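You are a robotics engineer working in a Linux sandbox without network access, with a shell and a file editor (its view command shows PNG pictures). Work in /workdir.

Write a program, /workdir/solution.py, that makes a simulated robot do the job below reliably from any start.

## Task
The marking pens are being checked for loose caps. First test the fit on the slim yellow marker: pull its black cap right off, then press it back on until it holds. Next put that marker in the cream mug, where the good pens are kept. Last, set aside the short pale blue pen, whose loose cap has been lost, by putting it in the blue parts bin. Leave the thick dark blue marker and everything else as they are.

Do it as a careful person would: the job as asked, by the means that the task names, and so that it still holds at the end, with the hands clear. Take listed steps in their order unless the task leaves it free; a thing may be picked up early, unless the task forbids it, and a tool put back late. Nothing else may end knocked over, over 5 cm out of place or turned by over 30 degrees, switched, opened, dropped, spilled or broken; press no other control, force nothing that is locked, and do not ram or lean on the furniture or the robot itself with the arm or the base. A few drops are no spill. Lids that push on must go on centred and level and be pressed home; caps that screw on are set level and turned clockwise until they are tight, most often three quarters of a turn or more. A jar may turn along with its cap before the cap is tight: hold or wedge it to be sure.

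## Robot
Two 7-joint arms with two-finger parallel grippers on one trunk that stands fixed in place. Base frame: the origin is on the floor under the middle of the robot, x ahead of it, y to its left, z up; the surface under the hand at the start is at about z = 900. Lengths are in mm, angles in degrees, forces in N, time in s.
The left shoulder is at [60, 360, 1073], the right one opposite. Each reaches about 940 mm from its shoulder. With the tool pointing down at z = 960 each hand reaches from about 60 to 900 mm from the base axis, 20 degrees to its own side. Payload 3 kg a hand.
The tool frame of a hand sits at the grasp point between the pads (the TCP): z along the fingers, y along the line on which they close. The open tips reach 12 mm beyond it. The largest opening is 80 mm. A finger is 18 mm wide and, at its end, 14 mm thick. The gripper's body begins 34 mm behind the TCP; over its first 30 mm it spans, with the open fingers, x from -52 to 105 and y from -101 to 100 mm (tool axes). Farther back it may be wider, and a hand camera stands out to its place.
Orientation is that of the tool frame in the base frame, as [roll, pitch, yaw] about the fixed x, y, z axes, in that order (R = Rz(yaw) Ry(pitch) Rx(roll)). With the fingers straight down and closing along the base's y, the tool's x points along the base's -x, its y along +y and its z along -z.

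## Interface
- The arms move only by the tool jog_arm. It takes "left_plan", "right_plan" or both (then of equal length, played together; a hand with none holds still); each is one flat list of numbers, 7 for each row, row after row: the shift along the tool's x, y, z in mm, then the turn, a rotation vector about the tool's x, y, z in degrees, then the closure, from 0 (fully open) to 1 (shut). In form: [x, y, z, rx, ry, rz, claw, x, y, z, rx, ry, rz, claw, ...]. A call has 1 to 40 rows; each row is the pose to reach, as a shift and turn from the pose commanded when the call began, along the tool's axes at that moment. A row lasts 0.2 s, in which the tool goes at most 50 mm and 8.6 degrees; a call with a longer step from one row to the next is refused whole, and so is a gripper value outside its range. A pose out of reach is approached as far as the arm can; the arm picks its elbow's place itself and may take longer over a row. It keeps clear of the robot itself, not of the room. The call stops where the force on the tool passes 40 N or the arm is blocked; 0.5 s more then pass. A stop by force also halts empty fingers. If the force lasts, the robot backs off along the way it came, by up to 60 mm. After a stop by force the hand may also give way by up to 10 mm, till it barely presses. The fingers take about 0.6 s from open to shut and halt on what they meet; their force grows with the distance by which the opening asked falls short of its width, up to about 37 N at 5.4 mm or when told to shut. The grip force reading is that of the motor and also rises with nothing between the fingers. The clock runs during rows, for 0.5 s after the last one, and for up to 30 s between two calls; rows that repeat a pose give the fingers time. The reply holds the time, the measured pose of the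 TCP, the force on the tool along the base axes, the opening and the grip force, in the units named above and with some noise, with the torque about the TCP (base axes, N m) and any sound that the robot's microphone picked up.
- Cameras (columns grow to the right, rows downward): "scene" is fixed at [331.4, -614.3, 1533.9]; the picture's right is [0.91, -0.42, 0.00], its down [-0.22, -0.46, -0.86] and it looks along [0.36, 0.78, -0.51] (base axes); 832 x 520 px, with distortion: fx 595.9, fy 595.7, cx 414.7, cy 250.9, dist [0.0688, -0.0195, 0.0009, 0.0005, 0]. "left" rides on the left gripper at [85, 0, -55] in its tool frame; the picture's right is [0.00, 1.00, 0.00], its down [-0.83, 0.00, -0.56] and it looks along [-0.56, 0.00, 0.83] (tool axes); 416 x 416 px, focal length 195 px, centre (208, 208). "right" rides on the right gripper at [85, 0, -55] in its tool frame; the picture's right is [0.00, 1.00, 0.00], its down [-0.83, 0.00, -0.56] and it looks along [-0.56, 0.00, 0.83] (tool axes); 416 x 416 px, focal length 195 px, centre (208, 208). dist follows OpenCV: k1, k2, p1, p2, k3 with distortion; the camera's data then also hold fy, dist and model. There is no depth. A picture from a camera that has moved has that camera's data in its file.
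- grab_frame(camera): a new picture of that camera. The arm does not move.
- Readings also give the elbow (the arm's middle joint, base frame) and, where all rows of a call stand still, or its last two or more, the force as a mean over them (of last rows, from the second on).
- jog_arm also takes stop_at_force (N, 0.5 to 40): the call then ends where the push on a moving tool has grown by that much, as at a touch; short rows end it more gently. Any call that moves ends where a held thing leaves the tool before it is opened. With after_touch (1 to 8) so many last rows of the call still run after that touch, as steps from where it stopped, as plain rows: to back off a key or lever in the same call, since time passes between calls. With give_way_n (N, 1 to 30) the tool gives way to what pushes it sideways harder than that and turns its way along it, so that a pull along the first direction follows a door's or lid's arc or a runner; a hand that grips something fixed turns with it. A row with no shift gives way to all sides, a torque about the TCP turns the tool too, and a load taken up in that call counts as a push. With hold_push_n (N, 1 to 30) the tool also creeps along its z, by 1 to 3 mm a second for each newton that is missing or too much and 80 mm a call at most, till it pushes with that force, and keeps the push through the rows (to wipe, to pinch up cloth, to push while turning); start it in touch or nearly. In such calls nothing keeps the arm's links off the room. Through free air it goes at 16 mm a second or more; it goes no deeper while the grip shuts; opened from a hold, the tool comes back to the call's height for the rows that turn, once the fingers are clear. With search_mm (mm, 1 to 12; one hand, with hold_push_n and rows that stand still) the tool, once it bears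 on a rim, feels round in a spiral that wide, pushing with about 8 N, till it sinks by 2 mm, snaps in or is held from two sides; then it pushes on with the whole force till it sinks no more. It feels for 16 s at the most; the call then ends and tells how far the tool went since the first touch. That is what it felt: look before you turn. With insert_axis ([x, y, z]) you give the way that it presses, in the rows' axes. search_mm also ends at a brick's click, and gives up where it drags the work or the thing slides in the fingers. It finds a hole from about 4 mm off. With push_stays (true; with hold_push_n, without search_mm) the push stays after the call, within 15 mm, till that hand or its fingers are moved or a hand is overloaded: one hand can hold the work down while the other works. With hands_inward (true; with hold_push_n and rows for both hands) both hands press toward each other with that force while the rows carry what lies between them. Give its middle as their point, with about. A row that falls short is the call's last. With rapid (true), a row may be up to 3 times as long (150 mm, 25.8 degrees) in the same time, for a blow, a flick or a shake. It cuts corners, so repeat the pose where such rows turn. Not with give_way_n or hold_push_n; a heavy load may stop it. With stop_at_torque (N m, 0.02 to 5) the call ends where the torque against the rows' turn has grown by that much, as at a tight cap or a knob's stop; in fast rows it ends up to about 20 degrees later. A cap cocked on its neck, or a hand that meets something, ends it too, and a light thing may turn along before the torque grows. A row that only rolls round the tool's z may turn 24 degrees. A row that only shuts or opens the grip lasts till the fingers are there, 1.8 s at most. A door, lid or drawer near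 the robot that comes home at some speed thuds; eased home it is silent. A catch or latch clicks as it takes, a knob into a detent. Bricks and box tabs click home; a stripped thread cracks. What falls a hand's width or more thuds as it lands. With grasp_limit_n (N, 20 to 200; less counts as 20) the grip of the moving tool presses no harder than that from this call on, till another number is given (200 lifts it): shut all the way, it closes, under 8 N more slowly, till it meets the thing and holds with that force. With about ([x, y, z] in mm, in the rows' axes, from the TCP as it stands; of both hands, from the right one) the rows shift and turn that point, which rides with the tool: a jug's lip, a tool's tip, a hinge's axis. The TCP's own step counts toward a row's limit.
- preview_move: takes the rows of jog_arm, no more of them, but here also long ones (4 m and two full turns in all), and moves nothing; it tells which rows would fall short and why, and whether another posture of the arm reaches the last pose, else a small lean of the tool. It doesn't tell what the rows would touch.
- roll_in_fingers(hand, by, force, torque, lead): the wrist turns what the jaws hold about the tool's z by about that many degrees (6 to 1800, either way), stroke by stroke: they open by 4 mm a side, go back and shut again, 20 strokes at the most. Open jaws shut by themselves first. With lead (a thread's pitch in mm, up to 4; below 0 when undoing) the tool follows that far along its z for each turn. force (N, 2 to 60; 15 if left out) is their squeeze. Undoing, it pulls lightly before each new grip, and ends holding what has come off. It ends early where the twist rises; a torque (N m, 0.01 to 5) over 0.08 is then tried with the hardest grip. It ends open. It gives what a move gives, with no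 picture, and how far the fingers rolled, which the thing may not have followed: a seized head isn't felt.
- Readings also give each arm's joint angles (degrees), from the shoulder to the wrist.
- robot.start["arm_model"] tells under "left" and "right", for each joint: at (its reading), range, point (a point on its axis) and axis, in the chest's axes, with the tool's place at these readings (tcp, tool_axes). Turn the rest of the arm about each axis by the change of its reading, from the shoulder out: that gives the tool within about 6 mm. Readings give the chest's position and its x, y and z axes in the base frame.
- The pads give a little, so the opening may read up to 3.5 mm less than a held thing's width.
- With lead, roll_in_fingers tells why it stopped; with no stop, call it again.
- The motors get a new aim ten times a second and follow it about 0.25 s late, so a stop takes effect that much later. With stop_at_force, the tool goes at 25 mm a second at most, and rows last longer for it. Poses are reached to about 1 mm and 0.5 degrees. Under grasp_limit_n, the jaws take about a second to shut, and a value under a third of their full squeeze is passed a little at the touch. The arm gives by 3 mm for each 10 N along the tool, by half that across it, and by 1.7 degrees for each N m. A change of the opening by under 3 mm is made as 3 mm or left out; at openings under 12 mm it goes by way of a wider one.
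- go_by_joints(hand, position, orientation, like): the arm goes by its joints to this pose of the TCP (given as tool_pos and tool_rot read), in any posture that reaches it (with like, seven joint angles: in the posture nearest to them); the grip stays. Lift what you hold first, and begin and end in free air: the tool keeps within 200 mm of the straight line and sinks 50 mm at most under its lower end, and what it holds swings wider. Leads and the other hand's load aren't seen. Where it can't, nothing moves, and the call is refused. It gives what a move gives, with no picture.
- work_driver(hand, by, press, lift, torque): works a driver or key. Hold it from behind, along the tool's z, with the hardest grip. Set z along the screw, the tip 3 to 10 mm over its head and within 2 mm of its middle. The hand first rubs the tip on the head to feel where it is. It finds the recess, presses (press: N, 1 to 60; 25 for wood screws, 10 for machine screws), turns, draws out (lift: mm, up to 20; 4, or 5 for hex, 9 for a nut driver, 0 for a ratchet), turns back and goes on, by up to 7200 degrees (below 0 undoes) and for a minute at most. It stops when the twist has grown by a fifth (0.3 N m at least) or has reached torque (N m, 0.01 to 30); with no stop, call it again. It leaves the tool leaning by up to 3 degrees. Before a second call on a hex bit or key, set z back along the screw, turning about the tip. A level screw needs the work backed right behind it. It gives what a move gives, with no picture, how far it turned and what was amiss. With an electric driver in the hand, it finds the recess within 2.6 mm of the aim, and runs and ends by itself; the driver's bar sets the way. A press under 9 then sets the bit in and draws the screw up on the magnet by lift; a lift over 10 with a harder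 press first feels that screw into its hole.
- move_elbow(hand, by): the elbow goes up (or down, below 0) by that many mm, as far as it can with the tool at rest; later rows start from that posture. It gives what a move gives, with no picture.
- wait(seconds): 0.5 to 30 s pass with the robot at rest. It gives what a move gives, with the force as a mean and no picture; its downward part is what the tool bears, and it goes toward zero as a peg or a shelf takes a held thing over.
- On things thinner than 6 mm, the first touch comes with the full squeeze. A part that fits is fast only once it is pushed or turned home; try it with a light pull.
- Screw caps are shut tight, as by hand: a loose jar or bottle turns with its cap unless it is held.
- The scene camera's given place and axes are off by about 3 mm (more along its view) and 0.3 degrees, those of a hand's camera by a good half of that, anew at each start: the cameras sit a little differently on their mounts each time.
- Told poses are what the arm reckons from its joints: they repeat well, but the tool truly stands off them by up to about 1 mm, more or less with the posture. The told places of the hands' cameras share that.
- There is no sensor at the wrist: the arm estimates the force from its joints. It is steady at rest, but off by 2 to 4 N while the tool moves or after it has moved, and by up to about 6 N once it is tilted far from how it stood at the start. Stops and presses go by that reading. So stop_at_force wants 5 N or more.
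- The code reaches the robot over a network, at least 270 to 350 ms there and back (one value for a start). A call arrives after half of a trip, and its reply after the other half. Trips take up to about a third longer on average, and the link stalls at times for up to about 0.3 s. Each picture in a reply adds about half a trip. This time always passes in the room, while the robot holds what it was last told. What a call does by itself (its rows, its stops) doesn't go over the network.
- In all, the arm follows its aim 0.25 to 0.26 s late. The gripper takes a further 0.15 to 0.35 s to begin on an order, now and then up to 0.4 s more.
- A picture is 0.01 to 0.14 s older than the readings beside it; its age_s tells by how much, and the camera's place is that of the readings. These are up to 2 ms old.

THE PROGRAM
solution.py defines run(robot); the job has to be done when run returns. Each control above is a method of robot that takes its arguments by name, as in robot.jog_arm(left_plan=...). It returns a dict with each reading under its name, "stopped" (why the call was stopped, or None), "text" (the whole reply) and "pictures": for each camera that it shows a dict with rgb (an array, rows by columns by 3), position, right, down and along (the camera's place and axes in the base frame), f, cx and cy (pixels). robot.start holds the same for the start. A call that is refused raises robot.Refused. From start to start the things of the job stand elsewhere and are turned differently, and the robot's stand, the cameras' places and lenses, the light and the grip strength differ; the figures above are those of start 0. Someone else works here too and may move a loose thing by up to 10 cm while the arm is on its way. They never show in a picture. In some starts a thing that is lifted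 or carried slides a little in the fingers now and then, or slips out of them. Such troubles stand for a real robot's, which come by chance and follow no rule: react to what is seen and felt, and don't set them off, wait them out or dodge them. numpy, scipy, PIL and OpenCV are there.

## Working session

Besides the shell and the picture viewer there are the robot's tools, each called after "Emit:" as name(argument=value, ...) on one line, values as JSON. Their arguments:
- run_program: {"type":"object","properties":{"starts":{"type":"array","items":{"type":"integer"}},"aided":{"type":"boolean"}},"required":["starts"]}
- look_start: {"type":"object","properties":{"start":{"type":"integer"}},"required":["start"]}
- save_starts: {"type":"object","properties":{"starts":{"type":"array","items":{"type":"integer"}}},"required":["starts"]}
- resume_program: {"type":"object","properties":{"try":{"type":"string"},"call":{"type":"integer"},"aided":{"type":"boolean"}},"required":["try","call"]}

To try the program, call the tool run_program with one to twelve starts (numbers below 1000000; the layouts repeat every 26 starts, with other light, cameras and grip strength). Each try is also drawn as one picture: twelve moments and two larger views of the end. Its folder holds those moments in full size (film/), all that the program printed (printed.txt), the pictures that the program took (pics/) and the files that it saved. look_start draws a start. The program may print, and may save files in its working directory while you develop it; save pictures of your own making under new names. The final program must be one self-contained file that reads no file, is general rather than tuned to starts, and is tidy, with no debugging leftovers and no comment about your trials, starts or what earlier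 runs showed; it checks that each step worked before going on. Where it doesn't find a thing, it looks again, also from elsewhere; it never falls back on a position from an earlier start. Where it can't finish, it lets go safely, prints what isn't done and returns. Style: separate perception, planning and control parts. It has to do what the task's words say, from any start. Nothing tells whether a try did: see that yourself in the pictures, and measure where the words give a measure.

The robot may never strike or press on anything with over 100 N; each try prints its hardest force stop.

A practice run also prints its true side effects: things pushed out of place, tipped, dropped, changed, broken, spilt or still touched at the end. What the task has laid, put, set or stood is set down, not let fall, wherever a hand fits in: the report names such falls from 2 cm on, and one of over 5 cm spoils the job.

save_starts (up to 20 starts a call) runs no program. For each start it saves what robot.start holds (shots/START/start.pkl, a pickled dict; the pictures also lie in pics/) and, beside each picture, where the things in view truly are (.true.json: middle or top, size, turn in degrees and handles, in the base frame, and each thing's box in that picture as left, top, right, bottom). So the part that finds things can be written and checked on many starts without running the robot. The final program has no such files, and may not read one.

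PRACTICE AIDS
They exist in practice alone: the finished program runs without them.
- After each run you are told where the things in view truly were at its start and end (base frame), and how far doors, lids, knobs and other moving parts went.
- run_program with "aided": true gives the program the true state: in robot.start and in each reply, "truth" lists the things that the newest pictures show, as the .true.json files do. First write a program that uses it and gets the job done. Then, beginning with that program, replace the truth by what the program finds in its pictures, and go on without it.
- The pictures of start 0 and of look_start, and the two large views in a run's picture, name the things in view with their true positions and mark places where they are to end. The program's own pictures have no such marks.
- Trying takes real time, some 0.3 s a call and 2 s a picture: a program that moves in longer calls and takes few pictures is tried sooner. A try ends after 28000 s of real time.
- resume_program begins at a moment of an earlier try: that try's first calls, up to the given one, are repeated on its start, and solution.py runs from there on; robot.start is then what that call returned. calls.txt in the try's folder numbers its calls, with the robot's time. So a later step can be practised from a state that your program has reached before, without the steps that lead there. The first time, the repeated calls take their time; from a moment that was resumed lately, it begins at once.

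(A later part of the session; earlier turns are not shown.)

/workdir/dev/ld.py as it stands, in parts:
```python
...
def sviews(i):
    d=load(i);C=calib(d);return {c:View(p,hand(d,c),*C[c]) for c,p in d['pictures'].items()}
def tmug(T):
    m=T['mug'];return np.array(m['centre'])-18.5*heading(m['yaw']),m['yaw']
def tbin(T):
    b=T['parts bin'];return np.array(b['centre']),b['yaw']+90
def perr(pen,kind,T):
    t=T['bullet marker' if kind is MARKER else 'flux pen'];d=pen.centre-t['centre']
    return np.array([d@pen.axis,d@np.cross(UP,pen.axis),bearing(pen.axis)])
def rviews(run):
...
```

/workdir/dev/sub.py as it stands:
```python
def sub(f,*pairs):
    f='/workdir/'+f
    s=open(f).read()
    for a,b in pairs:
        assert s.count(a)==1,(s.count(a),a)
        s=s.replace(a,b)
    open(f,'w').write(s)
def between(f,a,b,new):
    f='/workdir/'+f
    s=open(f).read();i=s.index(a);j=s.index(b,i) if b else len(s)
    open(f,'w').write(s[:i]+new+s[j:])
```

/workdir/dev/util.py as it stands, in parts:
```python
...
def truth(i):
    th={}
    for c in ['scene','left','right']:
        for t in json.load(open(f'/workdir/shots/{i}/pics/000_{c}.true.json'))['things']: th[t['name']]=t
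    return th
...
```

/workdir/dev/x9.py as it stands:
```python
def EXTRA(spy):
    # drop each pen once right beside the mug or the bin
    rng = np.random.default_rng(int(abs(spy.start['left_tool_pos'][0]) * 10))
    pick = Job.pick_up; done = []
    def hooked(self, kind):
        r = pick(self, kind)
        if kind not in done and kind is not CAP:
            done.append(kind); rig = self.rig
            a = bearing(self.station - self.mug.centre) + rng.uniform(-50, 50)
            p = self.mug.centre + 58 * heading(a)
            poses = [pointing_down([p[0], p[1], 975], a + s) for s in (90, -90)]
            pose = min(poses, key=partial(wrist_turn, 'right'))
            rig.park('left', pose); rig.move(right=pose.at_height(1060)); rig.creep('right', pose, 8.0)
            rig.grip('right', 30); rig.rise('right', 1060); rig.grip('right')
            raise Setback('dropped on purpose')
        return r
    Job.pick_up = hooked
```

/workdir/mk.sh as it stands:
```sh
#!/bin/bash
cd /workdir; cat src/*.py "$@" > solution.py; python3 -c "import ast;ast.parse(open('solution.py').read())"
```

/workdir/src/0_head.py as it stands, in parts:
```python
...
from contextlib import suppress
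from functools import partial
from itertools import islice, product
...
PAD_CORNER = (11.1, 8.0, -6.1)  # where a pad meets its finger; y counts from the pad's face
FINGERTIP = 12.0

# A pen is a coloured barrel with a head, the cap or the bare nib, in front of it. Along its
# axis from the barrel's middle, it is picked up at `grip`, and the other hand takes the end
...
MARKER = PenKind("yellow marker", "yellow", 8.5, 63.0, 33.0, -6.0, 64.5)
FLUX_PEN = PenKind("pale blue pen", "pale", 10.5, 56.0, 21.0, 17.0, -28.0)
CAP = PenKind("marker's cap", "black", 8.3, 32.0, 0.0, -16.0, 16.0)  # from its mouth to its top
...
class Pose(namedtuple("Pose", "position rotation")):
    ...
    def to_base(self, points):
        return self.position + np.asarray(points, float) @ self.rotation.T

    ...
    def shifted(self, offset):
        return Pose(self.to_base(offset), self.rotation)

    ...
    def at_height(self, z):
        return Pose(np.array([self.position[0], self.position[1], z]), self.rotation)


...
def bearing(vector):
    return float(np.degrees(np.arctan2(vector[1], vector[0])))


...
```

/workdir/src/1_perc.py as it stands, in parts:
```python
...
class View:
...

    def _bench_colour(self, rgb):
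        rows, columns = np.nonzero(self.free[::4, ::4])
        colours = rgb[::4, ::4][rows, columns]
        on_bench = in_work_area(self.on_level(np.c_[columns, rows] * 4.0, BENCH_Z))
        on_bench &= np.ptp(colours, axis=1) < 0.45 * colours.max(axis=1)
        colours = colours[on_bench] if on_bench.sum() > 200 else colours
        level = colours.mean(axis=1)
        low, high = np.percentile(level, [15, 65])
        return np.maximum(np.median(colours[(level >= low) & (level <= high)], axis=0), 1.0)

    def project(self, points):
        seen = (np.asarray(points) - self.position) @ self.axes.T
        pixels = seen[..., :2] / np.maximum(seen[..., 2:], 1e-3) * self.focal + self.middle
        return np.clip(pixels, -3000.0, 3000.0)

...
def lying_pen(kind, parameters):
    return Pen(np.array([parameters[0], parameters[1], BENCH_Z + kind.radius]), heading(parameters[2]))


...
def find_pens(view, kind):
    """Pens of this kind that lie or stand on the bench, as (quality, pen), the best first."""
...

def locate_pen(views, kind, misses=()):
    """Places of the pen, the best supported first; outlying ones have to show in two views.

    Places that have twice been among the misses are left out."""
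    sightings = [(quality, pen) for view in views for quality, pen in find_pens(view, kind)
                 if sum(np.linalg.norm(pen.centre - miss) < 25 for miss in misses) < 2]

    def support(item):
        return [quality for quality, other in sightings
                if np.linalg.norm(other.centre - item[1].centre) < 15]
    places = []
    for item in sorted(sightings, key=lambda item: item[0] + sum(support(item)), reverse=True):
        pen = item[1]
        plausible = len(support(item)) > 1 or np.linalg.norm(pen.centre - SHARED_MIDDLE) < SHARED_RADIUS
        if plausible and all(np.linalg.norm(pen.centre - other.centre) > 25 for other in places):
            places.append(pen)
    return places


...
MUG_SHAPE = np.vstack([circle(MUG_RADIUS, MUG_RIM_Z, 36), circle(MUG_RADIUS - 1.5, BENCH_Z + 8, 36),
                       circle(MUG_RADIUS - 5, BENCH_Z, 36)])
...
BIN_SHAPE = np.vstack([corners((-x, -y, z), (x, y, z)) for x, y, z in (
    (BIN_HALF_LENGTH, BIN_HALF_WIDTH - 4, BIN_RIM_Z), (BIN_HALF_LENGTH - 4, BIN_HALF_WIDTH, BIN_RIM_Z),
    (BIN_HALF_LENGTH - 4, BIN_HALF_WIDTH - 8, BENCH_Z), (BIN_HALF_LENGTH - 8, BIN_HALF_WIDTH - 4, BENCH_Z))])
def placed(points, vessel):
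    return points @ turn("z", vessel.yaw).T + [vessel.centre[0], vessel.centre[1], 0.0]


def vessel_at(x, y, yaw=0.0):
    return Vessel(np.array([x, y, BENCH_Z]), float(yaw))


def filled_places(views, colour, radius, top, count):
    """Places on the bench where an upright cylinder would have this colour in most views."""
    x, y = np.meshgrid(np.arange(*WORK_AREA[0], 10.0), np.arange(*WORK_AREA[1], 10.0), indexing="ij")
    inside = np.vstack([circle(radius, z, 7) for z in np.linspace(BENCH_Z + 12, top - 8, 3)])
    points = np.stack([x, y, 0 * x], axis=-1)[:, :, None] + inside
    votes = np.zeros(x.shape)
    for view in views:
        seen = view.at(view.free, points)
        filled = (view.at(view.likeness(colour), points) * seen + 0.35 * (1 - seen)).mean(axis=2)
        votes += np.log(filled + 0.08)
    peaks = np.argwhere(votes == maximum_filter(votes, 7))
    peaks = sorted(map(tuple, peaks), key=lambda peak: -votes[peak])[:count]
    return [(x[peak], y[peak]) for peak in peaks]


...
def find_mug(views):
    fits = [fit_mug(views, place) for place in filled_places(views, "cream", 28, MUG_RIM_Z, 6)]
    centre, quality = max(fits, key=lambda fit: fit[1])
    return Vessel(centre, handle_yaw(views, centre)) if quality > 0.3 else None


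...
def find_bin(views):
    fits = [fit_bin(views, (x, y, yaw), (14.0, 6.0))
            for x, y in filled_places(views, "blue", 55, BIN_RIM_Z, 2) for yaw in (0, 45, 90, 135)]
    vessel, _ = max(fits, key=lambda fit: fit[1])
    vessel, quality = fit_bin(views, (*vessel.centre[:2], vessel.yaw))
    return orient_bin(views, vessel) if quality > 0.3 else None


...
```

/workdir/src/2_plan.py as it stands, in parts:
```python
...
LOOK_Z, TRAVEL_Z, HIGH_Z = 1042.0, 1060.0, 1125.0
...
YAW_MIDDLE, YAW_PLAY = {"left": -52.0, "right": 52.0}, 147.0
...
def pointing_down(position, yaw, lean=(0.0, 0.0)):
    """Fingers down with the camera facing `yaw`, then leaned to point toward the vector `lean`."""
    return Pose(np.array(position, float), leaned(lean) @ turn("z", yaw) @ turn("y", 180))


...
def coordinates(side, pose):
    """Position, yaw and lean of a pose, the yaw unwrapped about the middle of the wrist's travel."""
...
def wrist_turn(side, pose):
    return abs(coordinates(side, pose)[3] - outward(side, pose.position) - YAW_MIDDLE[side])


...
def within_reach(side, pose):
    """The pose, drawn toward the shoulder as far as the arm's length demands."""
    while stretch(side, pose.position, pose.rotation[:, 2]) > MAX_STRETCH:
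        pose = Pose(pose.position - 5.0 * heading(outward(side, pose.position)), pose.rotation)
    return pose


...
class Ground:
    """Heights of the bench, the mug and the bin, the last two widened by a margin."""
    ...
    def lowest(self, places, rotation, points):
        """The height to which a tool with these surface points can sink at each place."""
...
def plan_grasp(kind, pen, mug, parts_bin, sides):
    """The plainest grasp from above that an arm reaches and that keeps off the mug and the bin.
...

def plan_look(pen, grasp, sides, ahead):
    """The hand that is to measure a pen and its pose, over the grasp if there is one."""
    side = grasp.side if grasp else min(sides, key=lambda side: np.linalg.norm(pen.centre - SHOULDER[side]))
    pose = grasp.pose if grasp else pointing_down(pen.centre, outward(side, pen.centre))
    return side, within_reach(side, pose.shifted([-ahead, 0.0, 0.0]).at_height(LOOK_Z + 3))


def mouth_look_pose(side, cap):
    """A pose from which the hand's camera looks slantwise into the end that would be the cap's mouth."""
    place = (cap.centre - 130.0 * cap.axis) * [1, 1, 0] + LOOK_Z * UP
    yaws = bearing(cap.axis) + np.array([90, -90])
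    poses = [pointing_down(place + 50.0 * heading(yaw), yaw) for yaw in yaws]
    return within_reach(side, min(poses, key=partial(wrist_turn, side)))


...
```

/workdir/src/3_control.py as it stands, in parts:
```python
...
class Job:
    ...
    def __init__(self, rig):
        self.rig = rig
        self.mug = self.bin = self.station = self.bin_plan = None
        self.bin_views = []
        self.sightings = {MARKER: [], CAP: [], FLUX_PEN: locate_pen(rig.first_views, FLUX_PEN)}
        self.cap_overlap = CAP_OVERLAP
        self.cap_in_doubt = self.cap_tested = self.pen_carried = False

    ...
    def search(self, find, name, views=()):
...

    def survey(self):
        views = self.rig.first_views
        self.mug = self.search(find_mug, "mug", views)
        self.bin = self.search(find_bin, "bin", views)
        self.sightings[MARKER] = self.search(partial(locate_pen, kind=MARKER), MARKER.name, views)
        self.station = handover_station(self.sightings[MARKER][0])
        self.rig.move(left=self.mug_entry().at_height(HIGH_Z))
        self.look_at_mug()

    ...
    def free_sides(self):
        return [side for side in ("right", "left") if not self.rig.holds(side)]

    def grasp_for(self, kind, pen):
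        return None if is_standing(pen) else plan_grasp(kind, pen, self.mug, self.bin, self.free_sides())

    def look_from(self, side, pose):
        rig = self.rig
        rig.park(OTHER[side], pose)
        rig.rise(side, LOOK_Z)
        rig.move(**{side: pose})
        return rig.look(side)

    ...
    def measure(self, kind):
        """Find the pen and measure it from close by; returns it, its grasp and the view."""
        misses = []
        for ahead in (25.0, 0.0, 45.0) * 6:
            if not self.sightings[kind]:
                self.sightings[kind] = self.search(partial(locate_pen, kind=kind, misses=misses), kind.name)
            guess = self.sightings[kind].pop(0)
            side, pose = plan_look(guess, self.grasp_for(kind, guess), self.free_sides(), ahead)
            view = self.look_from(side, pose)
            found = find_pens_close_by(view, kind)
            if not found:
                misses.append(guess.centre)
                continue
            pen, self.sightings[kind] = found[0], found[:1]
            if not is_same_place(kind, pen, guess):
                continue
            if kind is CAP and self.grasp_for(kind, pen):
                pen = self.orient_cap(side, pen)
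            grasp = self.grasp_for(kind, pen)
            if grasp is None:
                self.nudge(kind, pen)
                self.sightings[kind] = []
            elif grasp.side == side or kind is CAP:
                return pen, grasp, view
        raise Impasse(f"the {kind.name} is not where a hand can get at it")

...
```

View /workdir/dev/z.png

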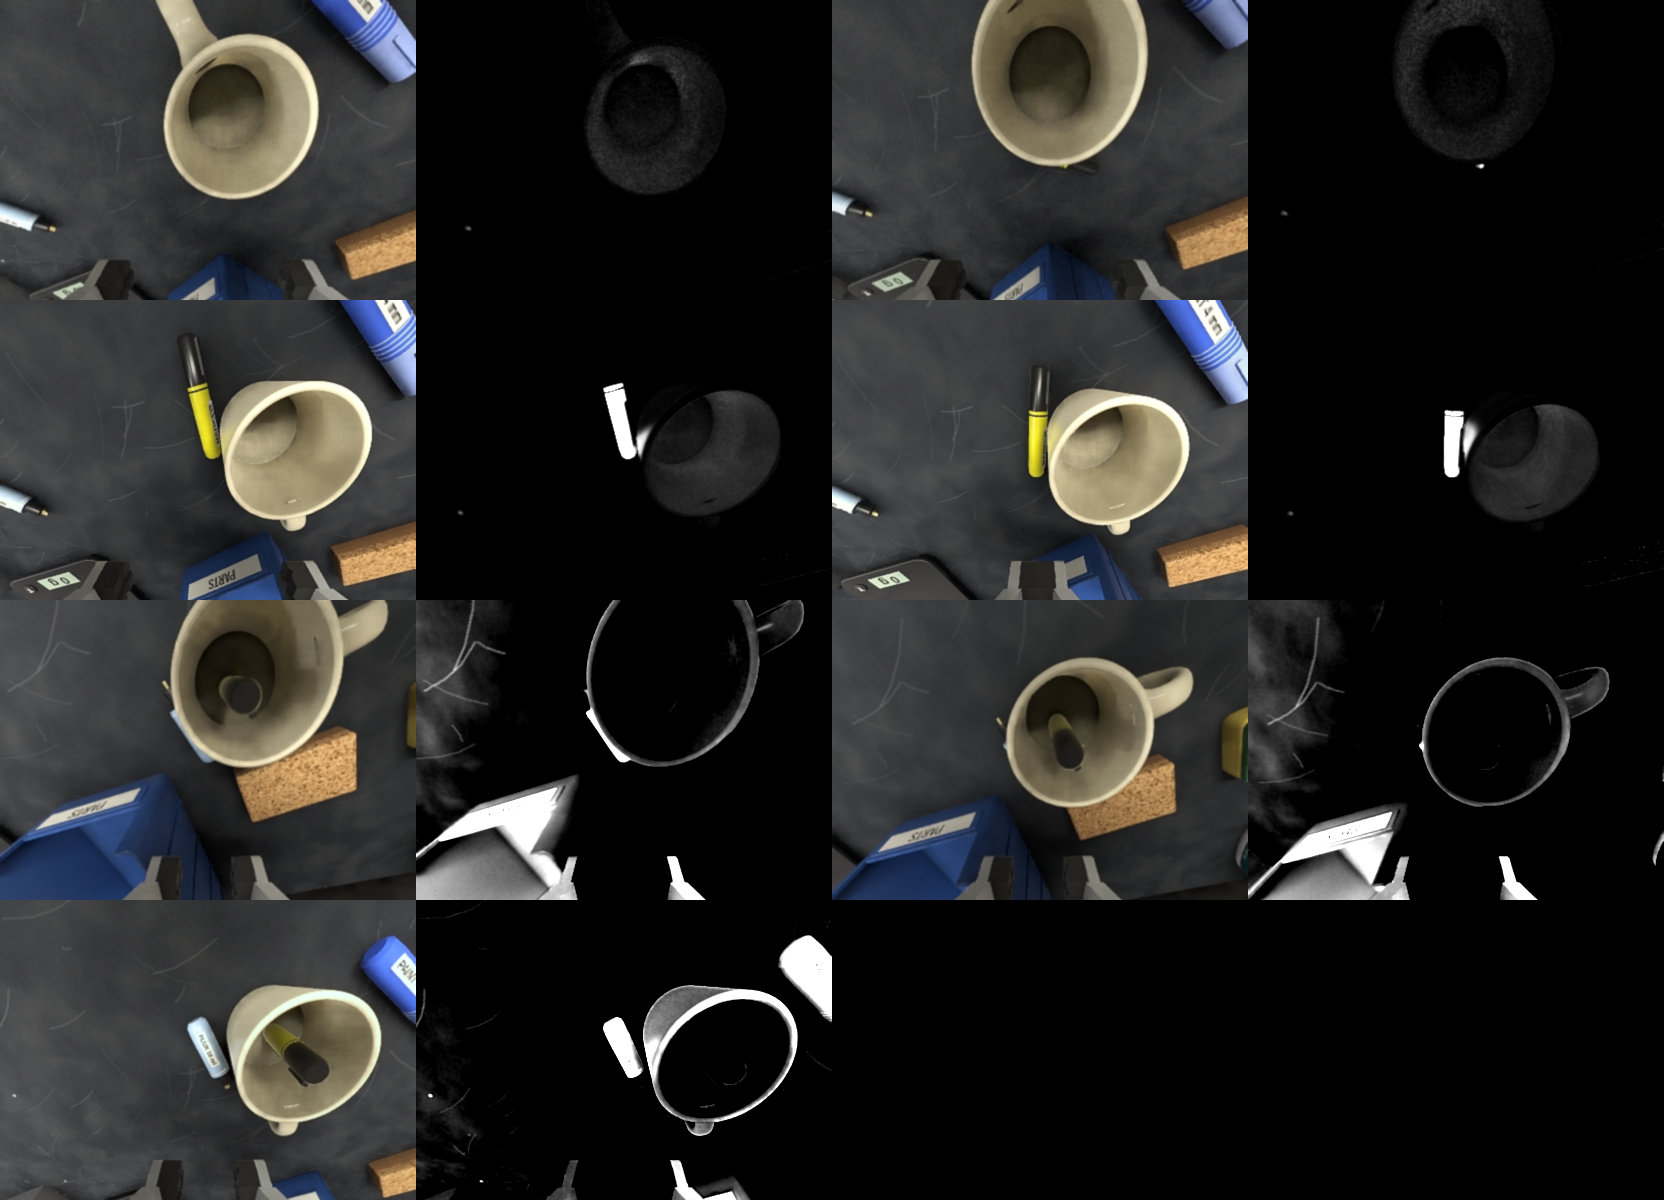

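```bash
cd /workdir && python3 - <<'E'
import sys,re; sys.path.insert(0,'dev')
from sub import sub, between
sub('src/0_head.py',('from functools','from copy import copy\nfrom functools'),
('FINGERTIP = 12.0\n','FINGERTIP = 12.0\nCAMERA_MOUNT = (85.0, 0.0, -55.0)\n'))
sub('src/1_perc.py',
('''    def _bench_colour(self, rgb):''','''    def without(self, *shapes):
        """A copy in which the convex outlines of these sets of points count as hidden."""
        view = copy(self)
        view.free = self.free.copy()
        for points in shapes:
            ahead = points[(points - self.position) @ self.axes[2] > 30.0]
            if len(ahead):
                pixels = np.round(self.project(ahead)).astype(np.int32)
                cv2.fillConvexPoly(view.free, cv2.convexHull(pixels), 0.0)
        return view

    def _bench_colour(self, rgb):'''),
('''def filled_places(''','''def without_vessels(view, mug, parts_bin):
    """The view less the mug and the bin, whose colours would merge with a pen that lies by them."""
    return view.without(placed(MUG_SHAPE * [1.06, 1.06, 1.0], mug), placed(BIN_SHAPE, parts_bin))


def filled_places('''))
between('src/2_plan.py','def plan_look','def mouth_look_pose','''def plan_look(pen, grasp, mug, parts_bin, sides, ahead):
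    """A hand and its pose from which the pen is in clear sight, over the grasp if that will do."""
    ground = Ground(mug, parts_bin, 15.0)
    options = [(side, pointing_down(pen.centre, yaw)) for side in sides for yaw in range(0, 360, 30)]
    options = [(grasp.side, grasp.pose)] * bool(grasp) + sorted(options, key=lambda item: wrist_turn(*item))
    options = [(side, within_reach(side, pose.shifted([-ahead, 0.0, 0.0]).at_height(LOOK_Z + 3)))
               for side, pose in options if wrist_turn(side, pose) < YAW_PLAY]

    def hindrance(option):
        sight = np.linspace(pen.centre, option[1].to_base(CAMERA_MOUNT), 40)
        too_far = np.linalg.norm(sight[-1] - sight[0]) > 260.0
        return (ground.lowest(sight, np.eye(3), np.zeros((1, 3))) > sight[:, 2]).sum() + 40 * too_far
    return min(options, key=hindrance)


''')
sub('src/3_control.py',
('''                self.sightings[kind] = self.search(partial(locate_pen, kind=kind, misses=misses), kind.name)
''','''                self.sightings[kind] = self.search(partial(self.locate, kind, misses), kind.name)
'''),
('''            side, pose = plan_look(guess, self.grasp_for(kind, guess), self.free_sides(), ahead)
            view = self.look_from(side, pose)
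''','''            planned = self.grasp_for(kind, guess)
            side, pose = plan_look(guess, planned, self.mug, self.bin, self.free_sides(), ahead)
            view = without_vessels(self.look_from(side, pose), self.mug, self.bin)
'''),
('''            elif grasp.side == side or kind is CAP:
''','''            elif grasp.side == side or planned and grasp.side == planned.side or kind is CAP:
'''),
('''        self.sightings[MARKER] = self.search(partial(locate_pen, kind=MARKER), MARKER.name, views)
''','''        self.sightings[MARKER] = self.search(partial(self.locate, MARKER, ()), MARKER.name, views)
        self.sightings[FLUX_PEN] = self.locate(FLUX_PEN, (), views)
'''),
('''{MARKER: [], CAP: [], FLUX_PEN: locate_pen(rig.first_views, FLUX_PEN)}''','''{MARKER: [], CAP: [], FLUX_PEN: []}'''),
('''    def survey(self):''','''    def locate(self, kind, misses, views):
        return locate_pen([without_vessels(view, self.mug, self.bin) for view in views], kind, misses)

    def survey(self):'''))
sub('src/1_perc.py',('def locate_pen(views, kind, misses=()):','def locate_pen(views, kind, misses):'))
E
cat > dev/t32.py <<'E'
exec(open('/workdir/dev/ld.py').read())
from multiprocessing import Pool
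def go(r):
    kind=MARKER if r in('025_start1','025_start16') else FLUX_PEN
    V=rviews(r);out=[]
    for v in V[-45:]:
        c,y=tmug(v.T);mug=vessel_at(*c[:2],y);c,y=tbin(v.T);b=vessel_at(*c[:2],y)
        t=V[-1].T['bullet marker' if kind is MARKER else 'flux pen']['centre']
        a=[[f'{q:.2f}' for q,p in find_pens(w,kind) if np.linalg.norm(p.centre-t)<25] for w in (v,without_vessels(v,mug,b))]
        if a[0] or a[1]: out.append(f"{v.name}:{','.join(a[0])}>{','.join(a[1])}")
    return r,out
with Pool(2) as P:
    for x in P.map(go,['025_start1','025_start16','025_start3','025_start10']): print(*x)
# start views: first sighting must still be right
def st(i):
    V=list(sviews(i).values());T=truth(i);mug=find_mug(V);b=find_bin(V);o=[]
    for kind in (MARKER,FLUX_PEN):
        P=locate_pen([without_vessels(v,mug,b) for v in V],kind,())
        e=perr(P[0],kind,T) if P else [99,99,0]
        o.append(round(float(np.hypot(e[0],e[1]))))
        g=plan_grasp(kind,P[0],mug,b,['right','left']);s,p=plan_look(P[0],g,mug,b,['right','left'],25.)
        o.append(s==g.side and bool(np.allclose(p.rotation,g.pose.rotation)))
    return i,o
ids=sorted(int(x.split('/')[-1]) for x in glob.glob('shots/*'))
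with Pool(2) as P: print([x for x in P.map(st,ids) if max(x[1][0],x[1][2])>12 or not(x[1][1] and x[1][3])],len(ids))
E
time python3 dev/t32.py
```

```text
025_start1 ['p09_right:0.70>0.71', 'p11_scene:0.84>0.84', 'p13_right:0.71>0.71', 'p15_scene:0.85>0.85', 'p17_right:0.72>0.72', 'p18_scene:0.84>0.84', 'p20_right:0.74>0.74', 'p21_scene:0.81>0.81', 'p23_right:0.86>0.86', 'p24_scene:0.81>0.81', 'p26_right:0.71>0.72', 'p29_right:0.69>0.72', 'p30_scene:0.76>0.76', 'p33_left:0.58>0.70', 'p35_scene:0.85>0.85', 'p37_right:0.71>0.73', 'p38_scene:0.84>0.84', 'p40_right:0.75>0.75', 'p41_scene:0.82>0.82', 'p43_right:0.83>0.83', 'p44_scene:0.82>0.82', 'p46_right:0.72>0.72', 'p49_right:0.70>0.71', 'p50_scene:0.77>0.77', 'p52_right:0.75>0.75']
025_start16 ['p05_left:0.91>0.90', 'p06_right:0.85>0.87', 'p08_left:0.89>0.90', 'p09_right:0.84>0.86', 'p10_left:0.91>0.91', 'p11_left:0.89>0.89', 'p13_left:0.83>0.88', 'p14_right:0.83>0.88', 'p15_left:0.74>0.77', 'p16_left:>0.77', 'p18_left:0.83>0.90', 'p19_right:0.87>0.88', 'p20_left:0.60>0.83', 'p21_left:0.71>0.78', 'p23_left:0.82>0.67', 'p24_right:0.85>0.88', 'p25_left:>0.92', 'p27_left:0.81>0.64', 'p28_right:0.82>0.87', 'p30_left:0.84>0.77', 'p31_right:0.86>0.86', 'p33_left:0.82>0.64', 'p34_right:0.88>0.90', 'p36_left:0.85>0.87', 'p37_right:0.87>0.87', 'p40_right:0.87>0.64', 'p42_left:0.58>0.51', 'p43_right:0.89>0.91']
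025_start3 ['p33_right:>0.83', 'p36_right:>0.78', 'p49_right:>0.79', 'p52_right:>0.76', 'p58_right:>0.69', 'p62_right:>0.80', 'p74_right:>0.79', 'p77_right:>0.73']
025_start10 ['p33_right:>0.98', 'p36_right:0.94>0.94', 'p40_right:>0.97', 'p43_right:0.95>0.95', 'p44_left:>0.85', 'p47_right:>0.98', 'p50_right:0.95>0.95', 'p53_right:0.94>0.95', 'p56_right:0.92>0.96', 'p62_right:0.90>0.89']
[(1, [14, True, 10, True]), (2, [13, True, 12, True]), (3, [10, True, 15, True]), (4, [15, True, 10, True]), (5, [18, True, 10, True]), (10, [13, True, 12, True]), (11, [23, True, 11, True]), (12, [13, True, 10, True]), (13, [11, True, 15, True]), (14, [16, True, 10, True]), (16, [14, True, 10, True]), (17, [19, True, 17, True]), (18, [14, True, 9, True]), (20, [14, True, 11, True]), (22, [13, True, 12, True]), (23, [14, True, 9, True])] 26
real	1m29.829s
user	2m31.198s
sys	0m13.888s
```

```bash
cd /workdir && sed -i "s/pose = min(poses, key=partial(wrist_turn, 'right'))/pose = within_reach('right', min(poses, key=partial(wrist_turn, 'right')).at_height(1060)).at_height(975)/" dev/x9.py && ./mk.sh dev/wrap.py dev/x9.py && echo ok
```

```text
ok
```

Emit:
run_program(starts=[1,3,10,16,2,0], aided=true)

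```text
start 1: the program crashed; ended at 47 s after 28 calls; force stops 0; side effects: none; picture: runs/030_start1/film.png
truly, at the start (base frame, mm): bullet marker middle [610.0, 18.0, 908.0], turned -90.0 degrees; mug middle [517.0, 141.0, 947.0], turned -175.0 degrees; flux pen middle [532.0, -129.0, 910.0], turned -67.0 degrees; parts bin middle [839.0, 43.0, 962.0], turned -68.0 degrees; kitchen scale tare button middle [664.0, -235.0, 919.0], slid to -0.0 (shut 0.0, open 2.0); aluminium block middle [610.0, -340.0, 915.0], turned -90.0 degrees; kitchen scale middle [750.0, -180.0, 909.0], turned -90.0 degrees; paint marker middle [517.0, 249.0, 912.0], turned -91.0 degrees; bullet marker cap middle [642.0, 33.0, 908.0], turned -134.0 degrees; paint marker cap middle [555.0, 273.0, 912.0], turned -136.0 degrees
truly, at the end (base frame, mm): bullet marker middle [588.0, 118.0, 908.0], turned -67.0 degrees; mug middle [517.0, 141.0, 947.0], turned -175.0 degrees; flux pen middle [532.0, -129.0, 910.0], turned -67.0 degrees; parts bin middle [839.0, 43.0, 962.0], turned -68.0 degrees; paint marker middle [517.0, 249.0, 912.0], turned -91.0 degrees; paint marker cap middle [555.0, 273.0, 912.0], turned -136.0 degrees; bullet marker cap middle [613.0, 143.0, 908.0], turned -111.0 degrees
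truly, parts that move: kitchen scale tare button slides from 0 (shut) to 2 (open) mm: -0 at the start, -0 to -0 on the way, -0 at the end
Setback: dropped on purpose.
Traceback (most recent call last):
  File "solution.py", line 1678, in run
    _run(spy)
    ~~~~^^^^^
  File "solution.py", line 1609, in run
    job.accomplish(job.deal_with_marker, job.marker_is_done)
    ~~~~~~~~~~~~~~^^^^^^^^^^^^^^^^^^^^^^^^^^^^^^^^^^^^^^^^^^
  File "solution.py", line 1594, in accomplish
    action()
    ~~~~~~^^
  File "solution.py", line 1533, in deal_with_marker
    end = self.present(MARKER)
  File "solution.py", line 1662, in g
    r = f(*a, **k)
  File "solution.py", line 1411, in present
    grasp, pen = self.pick_up(kind)
                 ~~~~~~~~~~~~^^^^^^
  File "solution.py", line 1686, in hooked
    r = pick(self, kind)
  File "solution.py", line 1393, in pick_up
    pen, grasp, _ = self.measure(kind)
                    ~~~~~~~~~~~~^^^^^^
  File "solution.py", line 1662, in g
    r = f(*a, **k)
  File "solution.py", line 1330, in measure
    side, pose = plan_look(guess, planned, self.mug, self.bin, self.free_sides(), ahead)
                 ~~~~~~~~~^^^^^^^^^^^^^^^^^^^^^^^^^^^^^^^^^^^^^^^^^^^^^^^^^^^^^^^^^^^^^^
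  File "solution.py", line 852, in plan_look
    options = [(grasp.side, grasp.pose)] * bool(grasp) + sorted(options, key=lambda item: wrist_turn(*item))
                ^^^^^^^^^^
AttributeError: 'NoneType' object has no attribute 'side'

start 3: the program crashed; ended at 62 s after 31 calls; force stops 0; side effects: none; picture: runs/030_start3/film.png
truly, at the start (base frame, mm): bullet marker middle [610.0, -32.0, 908.0], turned -90.0 degrees; mug middle [677.0, 200.0, 947.0], turned 98.0 degrees; flux pen middle [532.0, -179.0, 910.0], turned -67.0 degrees; parts bin middle [850.0, 20.0, 962.0], turned -90.0 degrees; paint marker middle [517.0, 199.0, 912.0], turned -91.0 degrees; paint marker cap middle [555.0, 223.0, 912.0], turned -136.0 degrees; kitchen scale tare button middle [664.0, -285.0, 919.0], slid to -0.0 (shut 0.0, open 2.0)
truly, at the end (base frame, mm): bullet marker middle [631.0, 173.0, 908.0], turned -159.0 degrees; mug middle [677.0, 200.0, 947.0], turned 97.0 degrees; flux pen middle [532.0, -179.0, 910.0], turned -67.0 degrees; parts bin middle [850.0, 20.0, 962.0], turned -90.0 degrees; paint marker cap middle [555.0, 223.0, 912.0], turned -136.0 degrees; paint marker middle [517.0, 199.0, 912.0], turned -91.0 degrees; bullet marker cap middle [619.0, 206.0, 908.0], turned -159.0 degrees; spray bottle trigger middle [883.0, 410.0, 1125.0], turned to -0.0 degrees (shut 0.0, open 20.0); guide rail middle [580.0, 550.0, 907.0], turned -90.0 degrees; sponge middle [750.0, 380.0, 916.0]; desk fan vanes middle [787.0, 614.0, 1165.0], turned to 0.0 degrees (shut 0.0, open 180.0)
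truly, parts that move: kitchen scale tare button slides from 0 (shut) to 2 (open) mm: -0 at the start, -0 to -0 on the way, -0 at the end; spray bottle trigger turns from 0 (shut) to 20 (open) degrees: -0 at the start, -0 to -0 on the way, -0 at the end; desk fan vanes turns from 0 (shut) to 180 (open) degrees: 0 at the start, 0 to 0 on the way, 0 at the end
Setback: dropped on purpose.
Traceback (most recent call last):
  File "solution.py", line 1678, in run
    _run(spy)
    ~~~~^^^^^
  File "solution.py", line 1609, in run
    job.accomplish(job.deal_with_marker, job.marker_is_done)
    ~~~~~~~~~~~~~~^^^^^^^^^^^^^^^^^^^^^^^^^^^^^^^^^^^^^^^^^^
  File "solution.py", line 1594, in accomplish
    action()
    ~~~~~~^^
  File "solution.py", line 1533, in deal_with_marker
    end = self.present(MARKER)
  File "solution.py", line 1662, in g
    r = f(*a, **k)
  File "solution.py", line 1411, in present
    grasp, pen = self.pick_up(kind)
                 ~~~~~~~~~~~~^^^^^^
  File "solution.py", line 1686, in hooked
    r = pick(self, kind)
  File "solution.py", line 1393, in pick_up
    pen, grasp, _ = self.measure(kind)
                    ~~~~~~~~~~~~^^^^^^
  File "solution.py", line 1662, in g
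    r = f(*a, **k)
  File "solution.py", line 1330, in measure
    side, pose = plan_look(guess, planned, self.mug, self.bin, self.free_sides(), ahead)
                 ~~~~~~~~~^^^^^^^^^^^^^^^^^^^^^^^^^^^^^^^^^^^^^^^^^^^^^^^^^^^^^^^^^^^^^^
  File "solution.py", line 852, in plan_look
    options = [(grasp.side, grasp.pose)] * bool(grasp) + sorted(options, key=lambda item: wrist_turn(*item))
                ^^^^^^^^^^
AttributeError: 'NoneType' object has no attribute 'side'

start 10: the program crashed; ended at 263 s after 132 calls; force stops 0; side effects: glue stick was dropped, not set down; flux pen was let fall 9 cm into its place; picture: runs/030_start10/film.png
truly, at the start (base frame, mm): bullet marker middle [660.0, 68.0, 908.0], turned -90.0 degrees; mug middle [560.0, 174.0, 947.0], turned -19.0 degrees; flux pen middle [582.0, -79.0, 910.0], turned -67.0 degrees; parts bin middle [900.0, 120.0, 962.0], turned -90.0 degrees; paint marker middle [567.0, 299.0, 912.0], turned -91.0 degrees; paint marker cap middle [605.0, 323.0, 912.0], turned -136.0 degrees; kitchen scale tare button middle [714.0, -185.0, 919.0], slid to -0.0 (shut 0.0, open 2.0); aluminium block middle [660.0, -290.0, 915.0], turned -90.0 degrees; bullet marker cap middle [692.0, 83.0, 908.0], turned -134.0 degrees
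truly, at the end (base frame, mm): bullet marker middle [543.0, 184.0, 951.0], turned 135.0 degrees; mug middle [560.0, 174.0, 947.0], turned -19.0 degrees; flux pen middle [539.0, 129.0, 910.0], turned -109.0 degrees; parts bin middle [900.0, 120.0, 962.0], turned -90.0 degrees; bullet marker cap middle [543.0, 184.0, 986.0], turned 136.0 degrees; paint marker middle [567.0, 299.0, 912.0], turned -91.0 degrees; paint marker cap middle [605.0, 323.0, 912.0], turned -136.0 degrees
truly, parts that move: kitchen scale tare button slides from 0 (shut) to 2 (open) mm: -0 at the start, -0 to -0 on the way, -0 at the end; spray bottle trigger turns from 0 (shut) to 20 (open) degrees: -0 at the start, -0 to -0 on the way, -0 at the end
Setback: dropped on purpose.
Setback: dropped on purpose.
Traceback (most recent call last):
  File "solution.py", line 1678, in run
    _run(spy)
    ~~~~^^^^^
  File "solution.py", line 1611, in run
    job.accomplish(job.deal_with_pen, job.pen_is_done)
    ~~~~~~~~~~~~~~^^^^^^^^^^^^^^^^^^^^^^^^^^^^^^^^^^^^
  File "solution.py", line 1594, in accomplish
    action()
    ~~~~~~^^
  File "solution.py", line 1552, in deal_with_pen
    self.take_end(FLUX_PEN, self.present(FLUX_PEN), self.bin_plan.overlap)
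                            ~~~~~~~~~~~~^^^^^^^^^^
  File "solution.py", line 1662, in g
    r = f(*a, **k)
  File "solution.py", line 1411, in present
    grasp, pen = self.pick_up(kind)
                 ~~~~~~~~~~~~^^^^^^
  File "solution.py", line 1686, in hooked
    r = pick(self, kind)
  File "solution.py", line 1393, in pick_up
    pen, grasp, _ = self.measure(kind)
                    ~~~~~~~~~~~~^^^^^^
  File "solution.py", line 1662, in g
    r = f(*a, **k)
  File "solution.py", line 1330, in measure
    side, pose = plan_look(guess, planned, self.mug, self.bin, self.free_sides(), ahead)
                 ~~~~~~~~~^^^^^^^^^^^^^^^^^^^^^^^^^^^^^^^^^^^^^^^^^^^^^^^^^^^^^^^^^^^^^^
  File "solution.py", line 852, in plan_look
    options = [(grasp.side, grasp.pose)] * bool(grasp) + sorted(options, key=lambda item: wrist_turn(*item))
                ^^^^^^^^^^
AttributeError: 'NoneType' object has no attribute 'side'

start 16: the program crashed; ended at 60 s after 30 calls; force stops 0; side effects: none; picture: runs/030_start16/film.png
truly, at the start (base frame, mm): bullet marker middle [660.0, 68.0, 908.0], turned -90.0 degrees; mug middle [628.0, 203.0, 947.0], turned -1.0 degrees; flux pen middle [582.0, -79.0, 910.0], turned -67.0 degrees; parts bin middle [869.0, 143.0, 962.0], turned -75.0 degrees; paint marker middle [567.0, 299.0, 912.0], turned -91.0 degrees; paint marker cap middle [605.0, 323.0, 912.0], turned -136.0 degrees; kitchen scale tare button middle [714.0, -185.0, 919.0], slid to -0.0 (shut 0.0, open 2.0); aluminium block middle [660.0, -290.0, 915.0], turned -90.0 degrees; bullet marker cap middle [692.0, 83.0, 908.0], turned -134.0 degrees; kitchen scale middle [800.0, -130.0, 909.0], turned -90.0 degrees
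truly, at the end (base frame, mm): bullet marker middle [578.0, 167.0, 908.0], turned -133.0 degrees; mug middle [628.0, 203.0, 947.0], turned -1.0 degrees; flux pen middle [582.0, -79.0, 910.0], turned -67.0 degrees; parts bin middle [869.0, 143.0, 962.0], turned -75.0 degrees; paint marker middle [567.0, 299.0, 912.0], turned -91.0 degrees; paint marker cap middle [605.0, 323.0, 912.0], turned -136.0 degrees; bullet marker cap middle [552.0, 191.0, 908.0], turned -133.0 degrees
truly, parts that move: kitchen scale tare button slides from 0 (shut) to 2 (open) mm: -0 at the start, -0 to -0 on the way, -0 at the end; spray bottle trigger turns from 0 (shut) to 20 (open) degrees: -0 at the start, -0 to -0 on the way, -0 at the end
Setback: dropped on purpose.
Traceback (most recent call last):
  File "solution.py", line 1678, in run
    _run(spy)
    ~~~~^^^^^
  File "solution.py", line 1609, in run
    job.accomplish(job.deal_with_marker, job.marker_is_done)
    ~~~~~~~~~~~~~~^^^^^^^^^^^^^^^^^^^^^^^^^^^^^^^^^^^^^^^^^^
  File "solution.py", line 1594, in accomplish
    action()
    ~~~~~~^^
  File "solution.py", line 1533, in deal_with_marker
    end = self.present(MARKER)
  File "solution.py", line 1662, in g
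    r = f(*a, **k)
  File "solution.py", line 1411, in present
    grasp, pen = self.pick_up(kind)
                 ~~~~~~~~~~~~^^^^^^
  File "solution.py", line 1686, in hooked
    r = pick(self, kind)
  File "solution.py", line 1393, in pick_up
    pen, grasp, _ = self.measure(kind)
                    ~~~~~~~~~~~~^^^^^^
  File "solution.py", line 1662, in g
    r = f(*a, **k)
  File "solution.py", line 1330, in measure
    side, pose = plan_look(guess, planned, self.mug, self.bin, self.free_sides(), ahead)
                 ~~~~~~~~~^^^^^^^^^^^^^^^^^^^^^^^^^^^^^^^^^^^^^^^^^^^^^^^^^^^^^^^^^^^^^^
  File "solution.py", line 852, in plan_look
    options = [(grasp.side, grasp.pose)] * bool(grasp) + sorted(options, key=lambda item: wrist_turn(*item))
                ^^^^^^^^^^
AttributeError: 'NoneType' object has no attribute 'side'

start 2: the program crashed; ended at 58 s after 31 calls; force stops 0; side effects: none; picture: runs/030_start2/film.png
truly, at the start (base frame, mm): bullet marker middle [610.0, 18.0, 908.0], turned -90.0 degrees; mug middle [539.0, 137.0, 947.0], turned 172.0 degrees; flux pen middle [532.0, -129.0, 910.0], turned -67.0 degrees; parts bin middle [817.0, 103.0, 962.0], turned -97.0 degrees; spray bottle trigger middle [883.0, 460.0, 1125.0], turned to -0.0 degrees (shut 0.0, open 20.0); paint marker cap middle [555.0, 273.0, 912.0], turned -136.0 degrees; paint marker middle [517.0, 249.0, 912.0], turned -91.0 degrees; aluminium block middle [610.0, -340.0, 915.0], turned -90.0 degrees; kitchen scale tare button middle [664.0, -235.0, 919.0], slid to -0.0 (shut 0.0, open 2.0); sanding block middle [780.0, 270.0, 915.0], turned -85.0 degrees
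truly, at the end (base frame, mm): bullet marker middle [497.0, 122.0, 908.0], turned -135.0 degrees; mug middle [539.0, 137.0, 947.0], turned 172.0 degrees; flux pen middle [532.0, -129.0, 910.0], turned -67.0 degrees; parts bin middle [817.0, 103.0, 962.0], turned -97.0 degrees; paint marker middle [517.0, 249.0, 912.0], turned -91.0 degrees; paint marker cap middle [555.0, 273.0, 912.0], turned -136.0 degrees; bullet marker cap middle [472.0, 147.0, 908.0], turned -135.0 degrees
truly, parts that move: spray bottle trigger turns from 0 (shut) to 20 (open) degrees: -0 at the start, -0 to -0 on the way, -0 at the end; kitchen scale tare button slides from 0 (shut) to 2 (open) mm: -0 at the start, -0 to -0 on the way, -0 at the end; desk fan vanes turns from 0 (shut) to 180 (open) degrees: 0 at the start, 0 to 0 on the way, 0 at the end
Setback: dropped on purpose.
Traceback (most recent call last):
  File "solution.py", line 1678, in run
    _run(spy)
    ~~~~^^^^^
  File "solution.py", line 1609, in run
    job.accomplish(job.deal_with_marker, job.marker_is_done)
    ~~~~~~~~~~~~~~^^^^^^^^^^^^^^^^^^^^^^^^^^^^^^^^^^^^^^^^^^
  File "solution.py", line 1594, in accomplish
    action()
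    ~~~~~~^^
  File "solution.py", line 1533, in deal_with_marker
    end = self.present(MARKER)
  File "solution.py", line 1662, in g
    r = f(*a, **k)
  File "solution.py", line 1411, in present
    grasp, pen = self.pick_up(kind)
                 ~~~~~~~~~~~~^^^^^^
  File "solution.py", line 1686, in hooked
    r = pick(self, kind)
  File "solution.py", line 1393, in pick_up
    pen, grasp, _ = self.measure(kind)
                    ~~~~~~~~~~~~^^^^^^
  File "solution.py", line 1662, in g
    r = f(*a, **k)
  File "solution.py", line 1330, in measure
    side, pose = plan_look(guess, planned, self.mug, self.bin, self.free_sides(), ahead)
                 ~~~~~~~~~^^^^^^^^^^^^^^^^^^^^^^^^^^^^^^^^^^^^^^^^^^^^^^^^^^^^^^^^^^^^^^
  File "solution.py", line 852, in plan_look
    options = [(grasp.side, grasp.pose)] * bool(grasp) + sorted(options, key=lambda item: wrist_turn(*item))
                ^^^^^^^^^^
AttributeError: 'NoneType' object has no attribute 'side'

start 0: the program crashed; ended at 55 s after 28 calls; force stops 0; side effects: none; picture: runs/030_start0/film.png
truly, at the start (base frame, mm): bullet marker middle [660.0, 18.0, 908.0], turned -90.0 degrees; mug middle [715.0, 121.0, 947.0], turned 93.0 degrees; flux pen middle [582.0, -129.0, 910.0], turned -67.0 degrees; parts bin middle [900.0, 70.0, 962.0], turned -90.0 degrees; paint marker middle [567.0, 249.0, 912.0], turned -91.0 degrees; paint marker cap middle [605.0, 273.0, 912.0], turned -136.0 degrees
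truly, at the end (base frame, mm): bullet marker middle [673.0, 56.0, 908.0], turned 38.0 degrees; mug middle [715.0, 121.0, 947.0], turned 93.0 degrees; flux pen middle [582.0, -129.0, 910.0], turned -67.0 degrees; parts bin middle [900.0, 70.0, 962.0], turned -90.0 degrees; paint marker middle [567.0, 249.0, 912.0], turned -91.0 degrees; paint marker cap middle [605.0, 273.0, 912.0], turned -136.0 degrees; bullet marker cap middle [641.0, 71.0, 908.0], turned -5.0 degrees
truly, parts that move: kitchen scale tare button slides from 0 (shut) to 2 (open) mm: -0 at the start, -0 to -0 on the way, -0 at the end; spray bottle trigger turns from 0 (shut) to 20 (open) degrees: -0 at the start, -0 to -0 on the way, -0 at the end
Setback: dropped on purpose.
Traceback (most recent call last):
  File "solution.py", line 1678, in run
    _run(spy)
    ~~~~^^^^^
  File "solution.py", line 1609, in run
    job.accomplish(job.deal_with_marker, job.marker_is_done)
    ~~~~~~~~~~~~~~^^^^^^^^^^^^^^^^^^^^^^^^^^^^^^^^^^^^^^^^^^
  File "solution.py", line 1594, in accomplish
    action()
    ~~~~~~^^
  File "solution.py", line 1533, in deal_with_marker
    end = self.present(MARKER)
  File "solution.py", line 1662, in g
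    r = f(*a, **k)
  File "solution.py", line 1411, in present
    grasp, pen = self.pick_up(kind)
                 ~~~~~~~~~~~~^^^^^^
  File "solution.py", line 1686, in hooked
    r = pick(self, kind)
  File "solution.py", line 1393, in pick_up
    pen, grasp, _ = self.measure(kind)
                    ~~~~~~~~~~~~^^^^^^
  File "solution.py", line 1662, in g
    r = f(*a, **k)
  File "solution.py", line 1330, in measure
    side, pose = plan_look(guess, planned, self.mug, self.bin, self.free_sides(), ahead)
                 ~~~~~~~~~^^^^^^^^^^^^^^^^^^^^^^^^^^^^^^^^^^^^^^^^^^^^^^^^^^^^^^^^^^^^^^
  File "solution.py", line 852, in plan_look
    options = [(grasp.side, grasp.pose)] * bool(grasp) + sorted(options, key=lambda item: wrist_turn(*item))
                ^^^^^^^^^^
AttributeError: 'NoneType' object has no attribute 'side'
```

```bash
cd /workdir && python3 - <<'E'
import sys,re; sys.path.insert(0,'dev')
from sub import sub, between
between('src/2_plan.py','def plan_look','    def hindrance','''def plan_look(pen, grasp, mug, parts_bin, sides, ahead):
    """A hand and its pose from which the pen is in clear sight, over the grasp if that will do."""
    ground = Ground(mug, parts_bin, 15.0)
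    options = [(side, pointing_down(pen.centre, yaw)) for side in sides for yaw in range(0, 360, 30)]
    options.sort(key=lambda option: wrist_turn(*option))
    if grasp:
        options.insert(0, (grasp.side, grasp.pose))
    options = [(side, within_reach(side, pose.shifted([-ahead, 0.0, 0.0]).at_height(LOOK_Z + 3)))
               for side, pose in options if wrist_turn(side, pose) < YAW_PLAY]

''')
sub('src/3_control.py',('''            elif grasp.side == side or planned and grasp.side == planned.side or kind is CAP:
''','''            elif kind is CAP or (planned and planned.side == grasp.side):
'''))
E
cat > dev/t33.py <<'E'
exec(open('/workdir/dev/ld.py').read())
for i,p in [(1,(588,118,23)),(3,(631,173,-69)),(10,(539,129,-19)),(16,(578,167,-43)),(2,(497,122,-45)),(0,(673,56,128)),(0,(1000,500,0))]:
    T=truth(i);c,y=tmug(T);mug=vessel_at(*c[:2],y);c,y=tbin(T);b=vessel_at(*c[:2],y)
    pen=lying_pen(MARKER,p);t=time.time()
    for S in (['right','left'],['right']):
        s,q=plan_look(pen,None,mug,b,S,25.);print(i,s,coordinates(s,q)[:4],'mug bearing',round(bearing(mug.centre-pen.centre)),round(time.time()-t,2))
E
python3 dev/t33.py; ./mk.sh dev/wrap.py dev/x9.py
```

```text
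1 right [ 588.  143. 1045.   90.] mug bearing 155 0.16
1 right [ 588.  143. 1045.   90.] mug bearing 155 0.2
3 right [ 630.6  165.2 1045.    30. ] mug bearing 10 0.04
3 right [ 630.6  165.2 1045.    30. ] mug bearing 10 0.09
10 right [ 551.5  150.7 1045.    60. ] mug bearing 86 0.05
10 right [ 551.5  150.7 1045.    60. ] mug bearing 86 0.1
16 right [ 578.  192. 1045.   90.] mug bearing 49 0.05
16 right [ 578.  192. 1045.   90.] mug bearing 49 0.1
2 right [ 497.  147. 1045.   90.] mug bearing 12 0.05
2 right [ 497.  147. 1045.   90.] mug bearing 12 0.09
0 right [ 673.   81. 1045.   90.] mug bearing 47 0.05
0 right [ 673.   81. 1045.   90.] mug bearing 47 0.1
0 left [ 831.3  454.4 1045.   -90. ] mug bearing -126 0.09
0 right [ 625.  172. 1045.   90.] mug bearing -126 0.16
```

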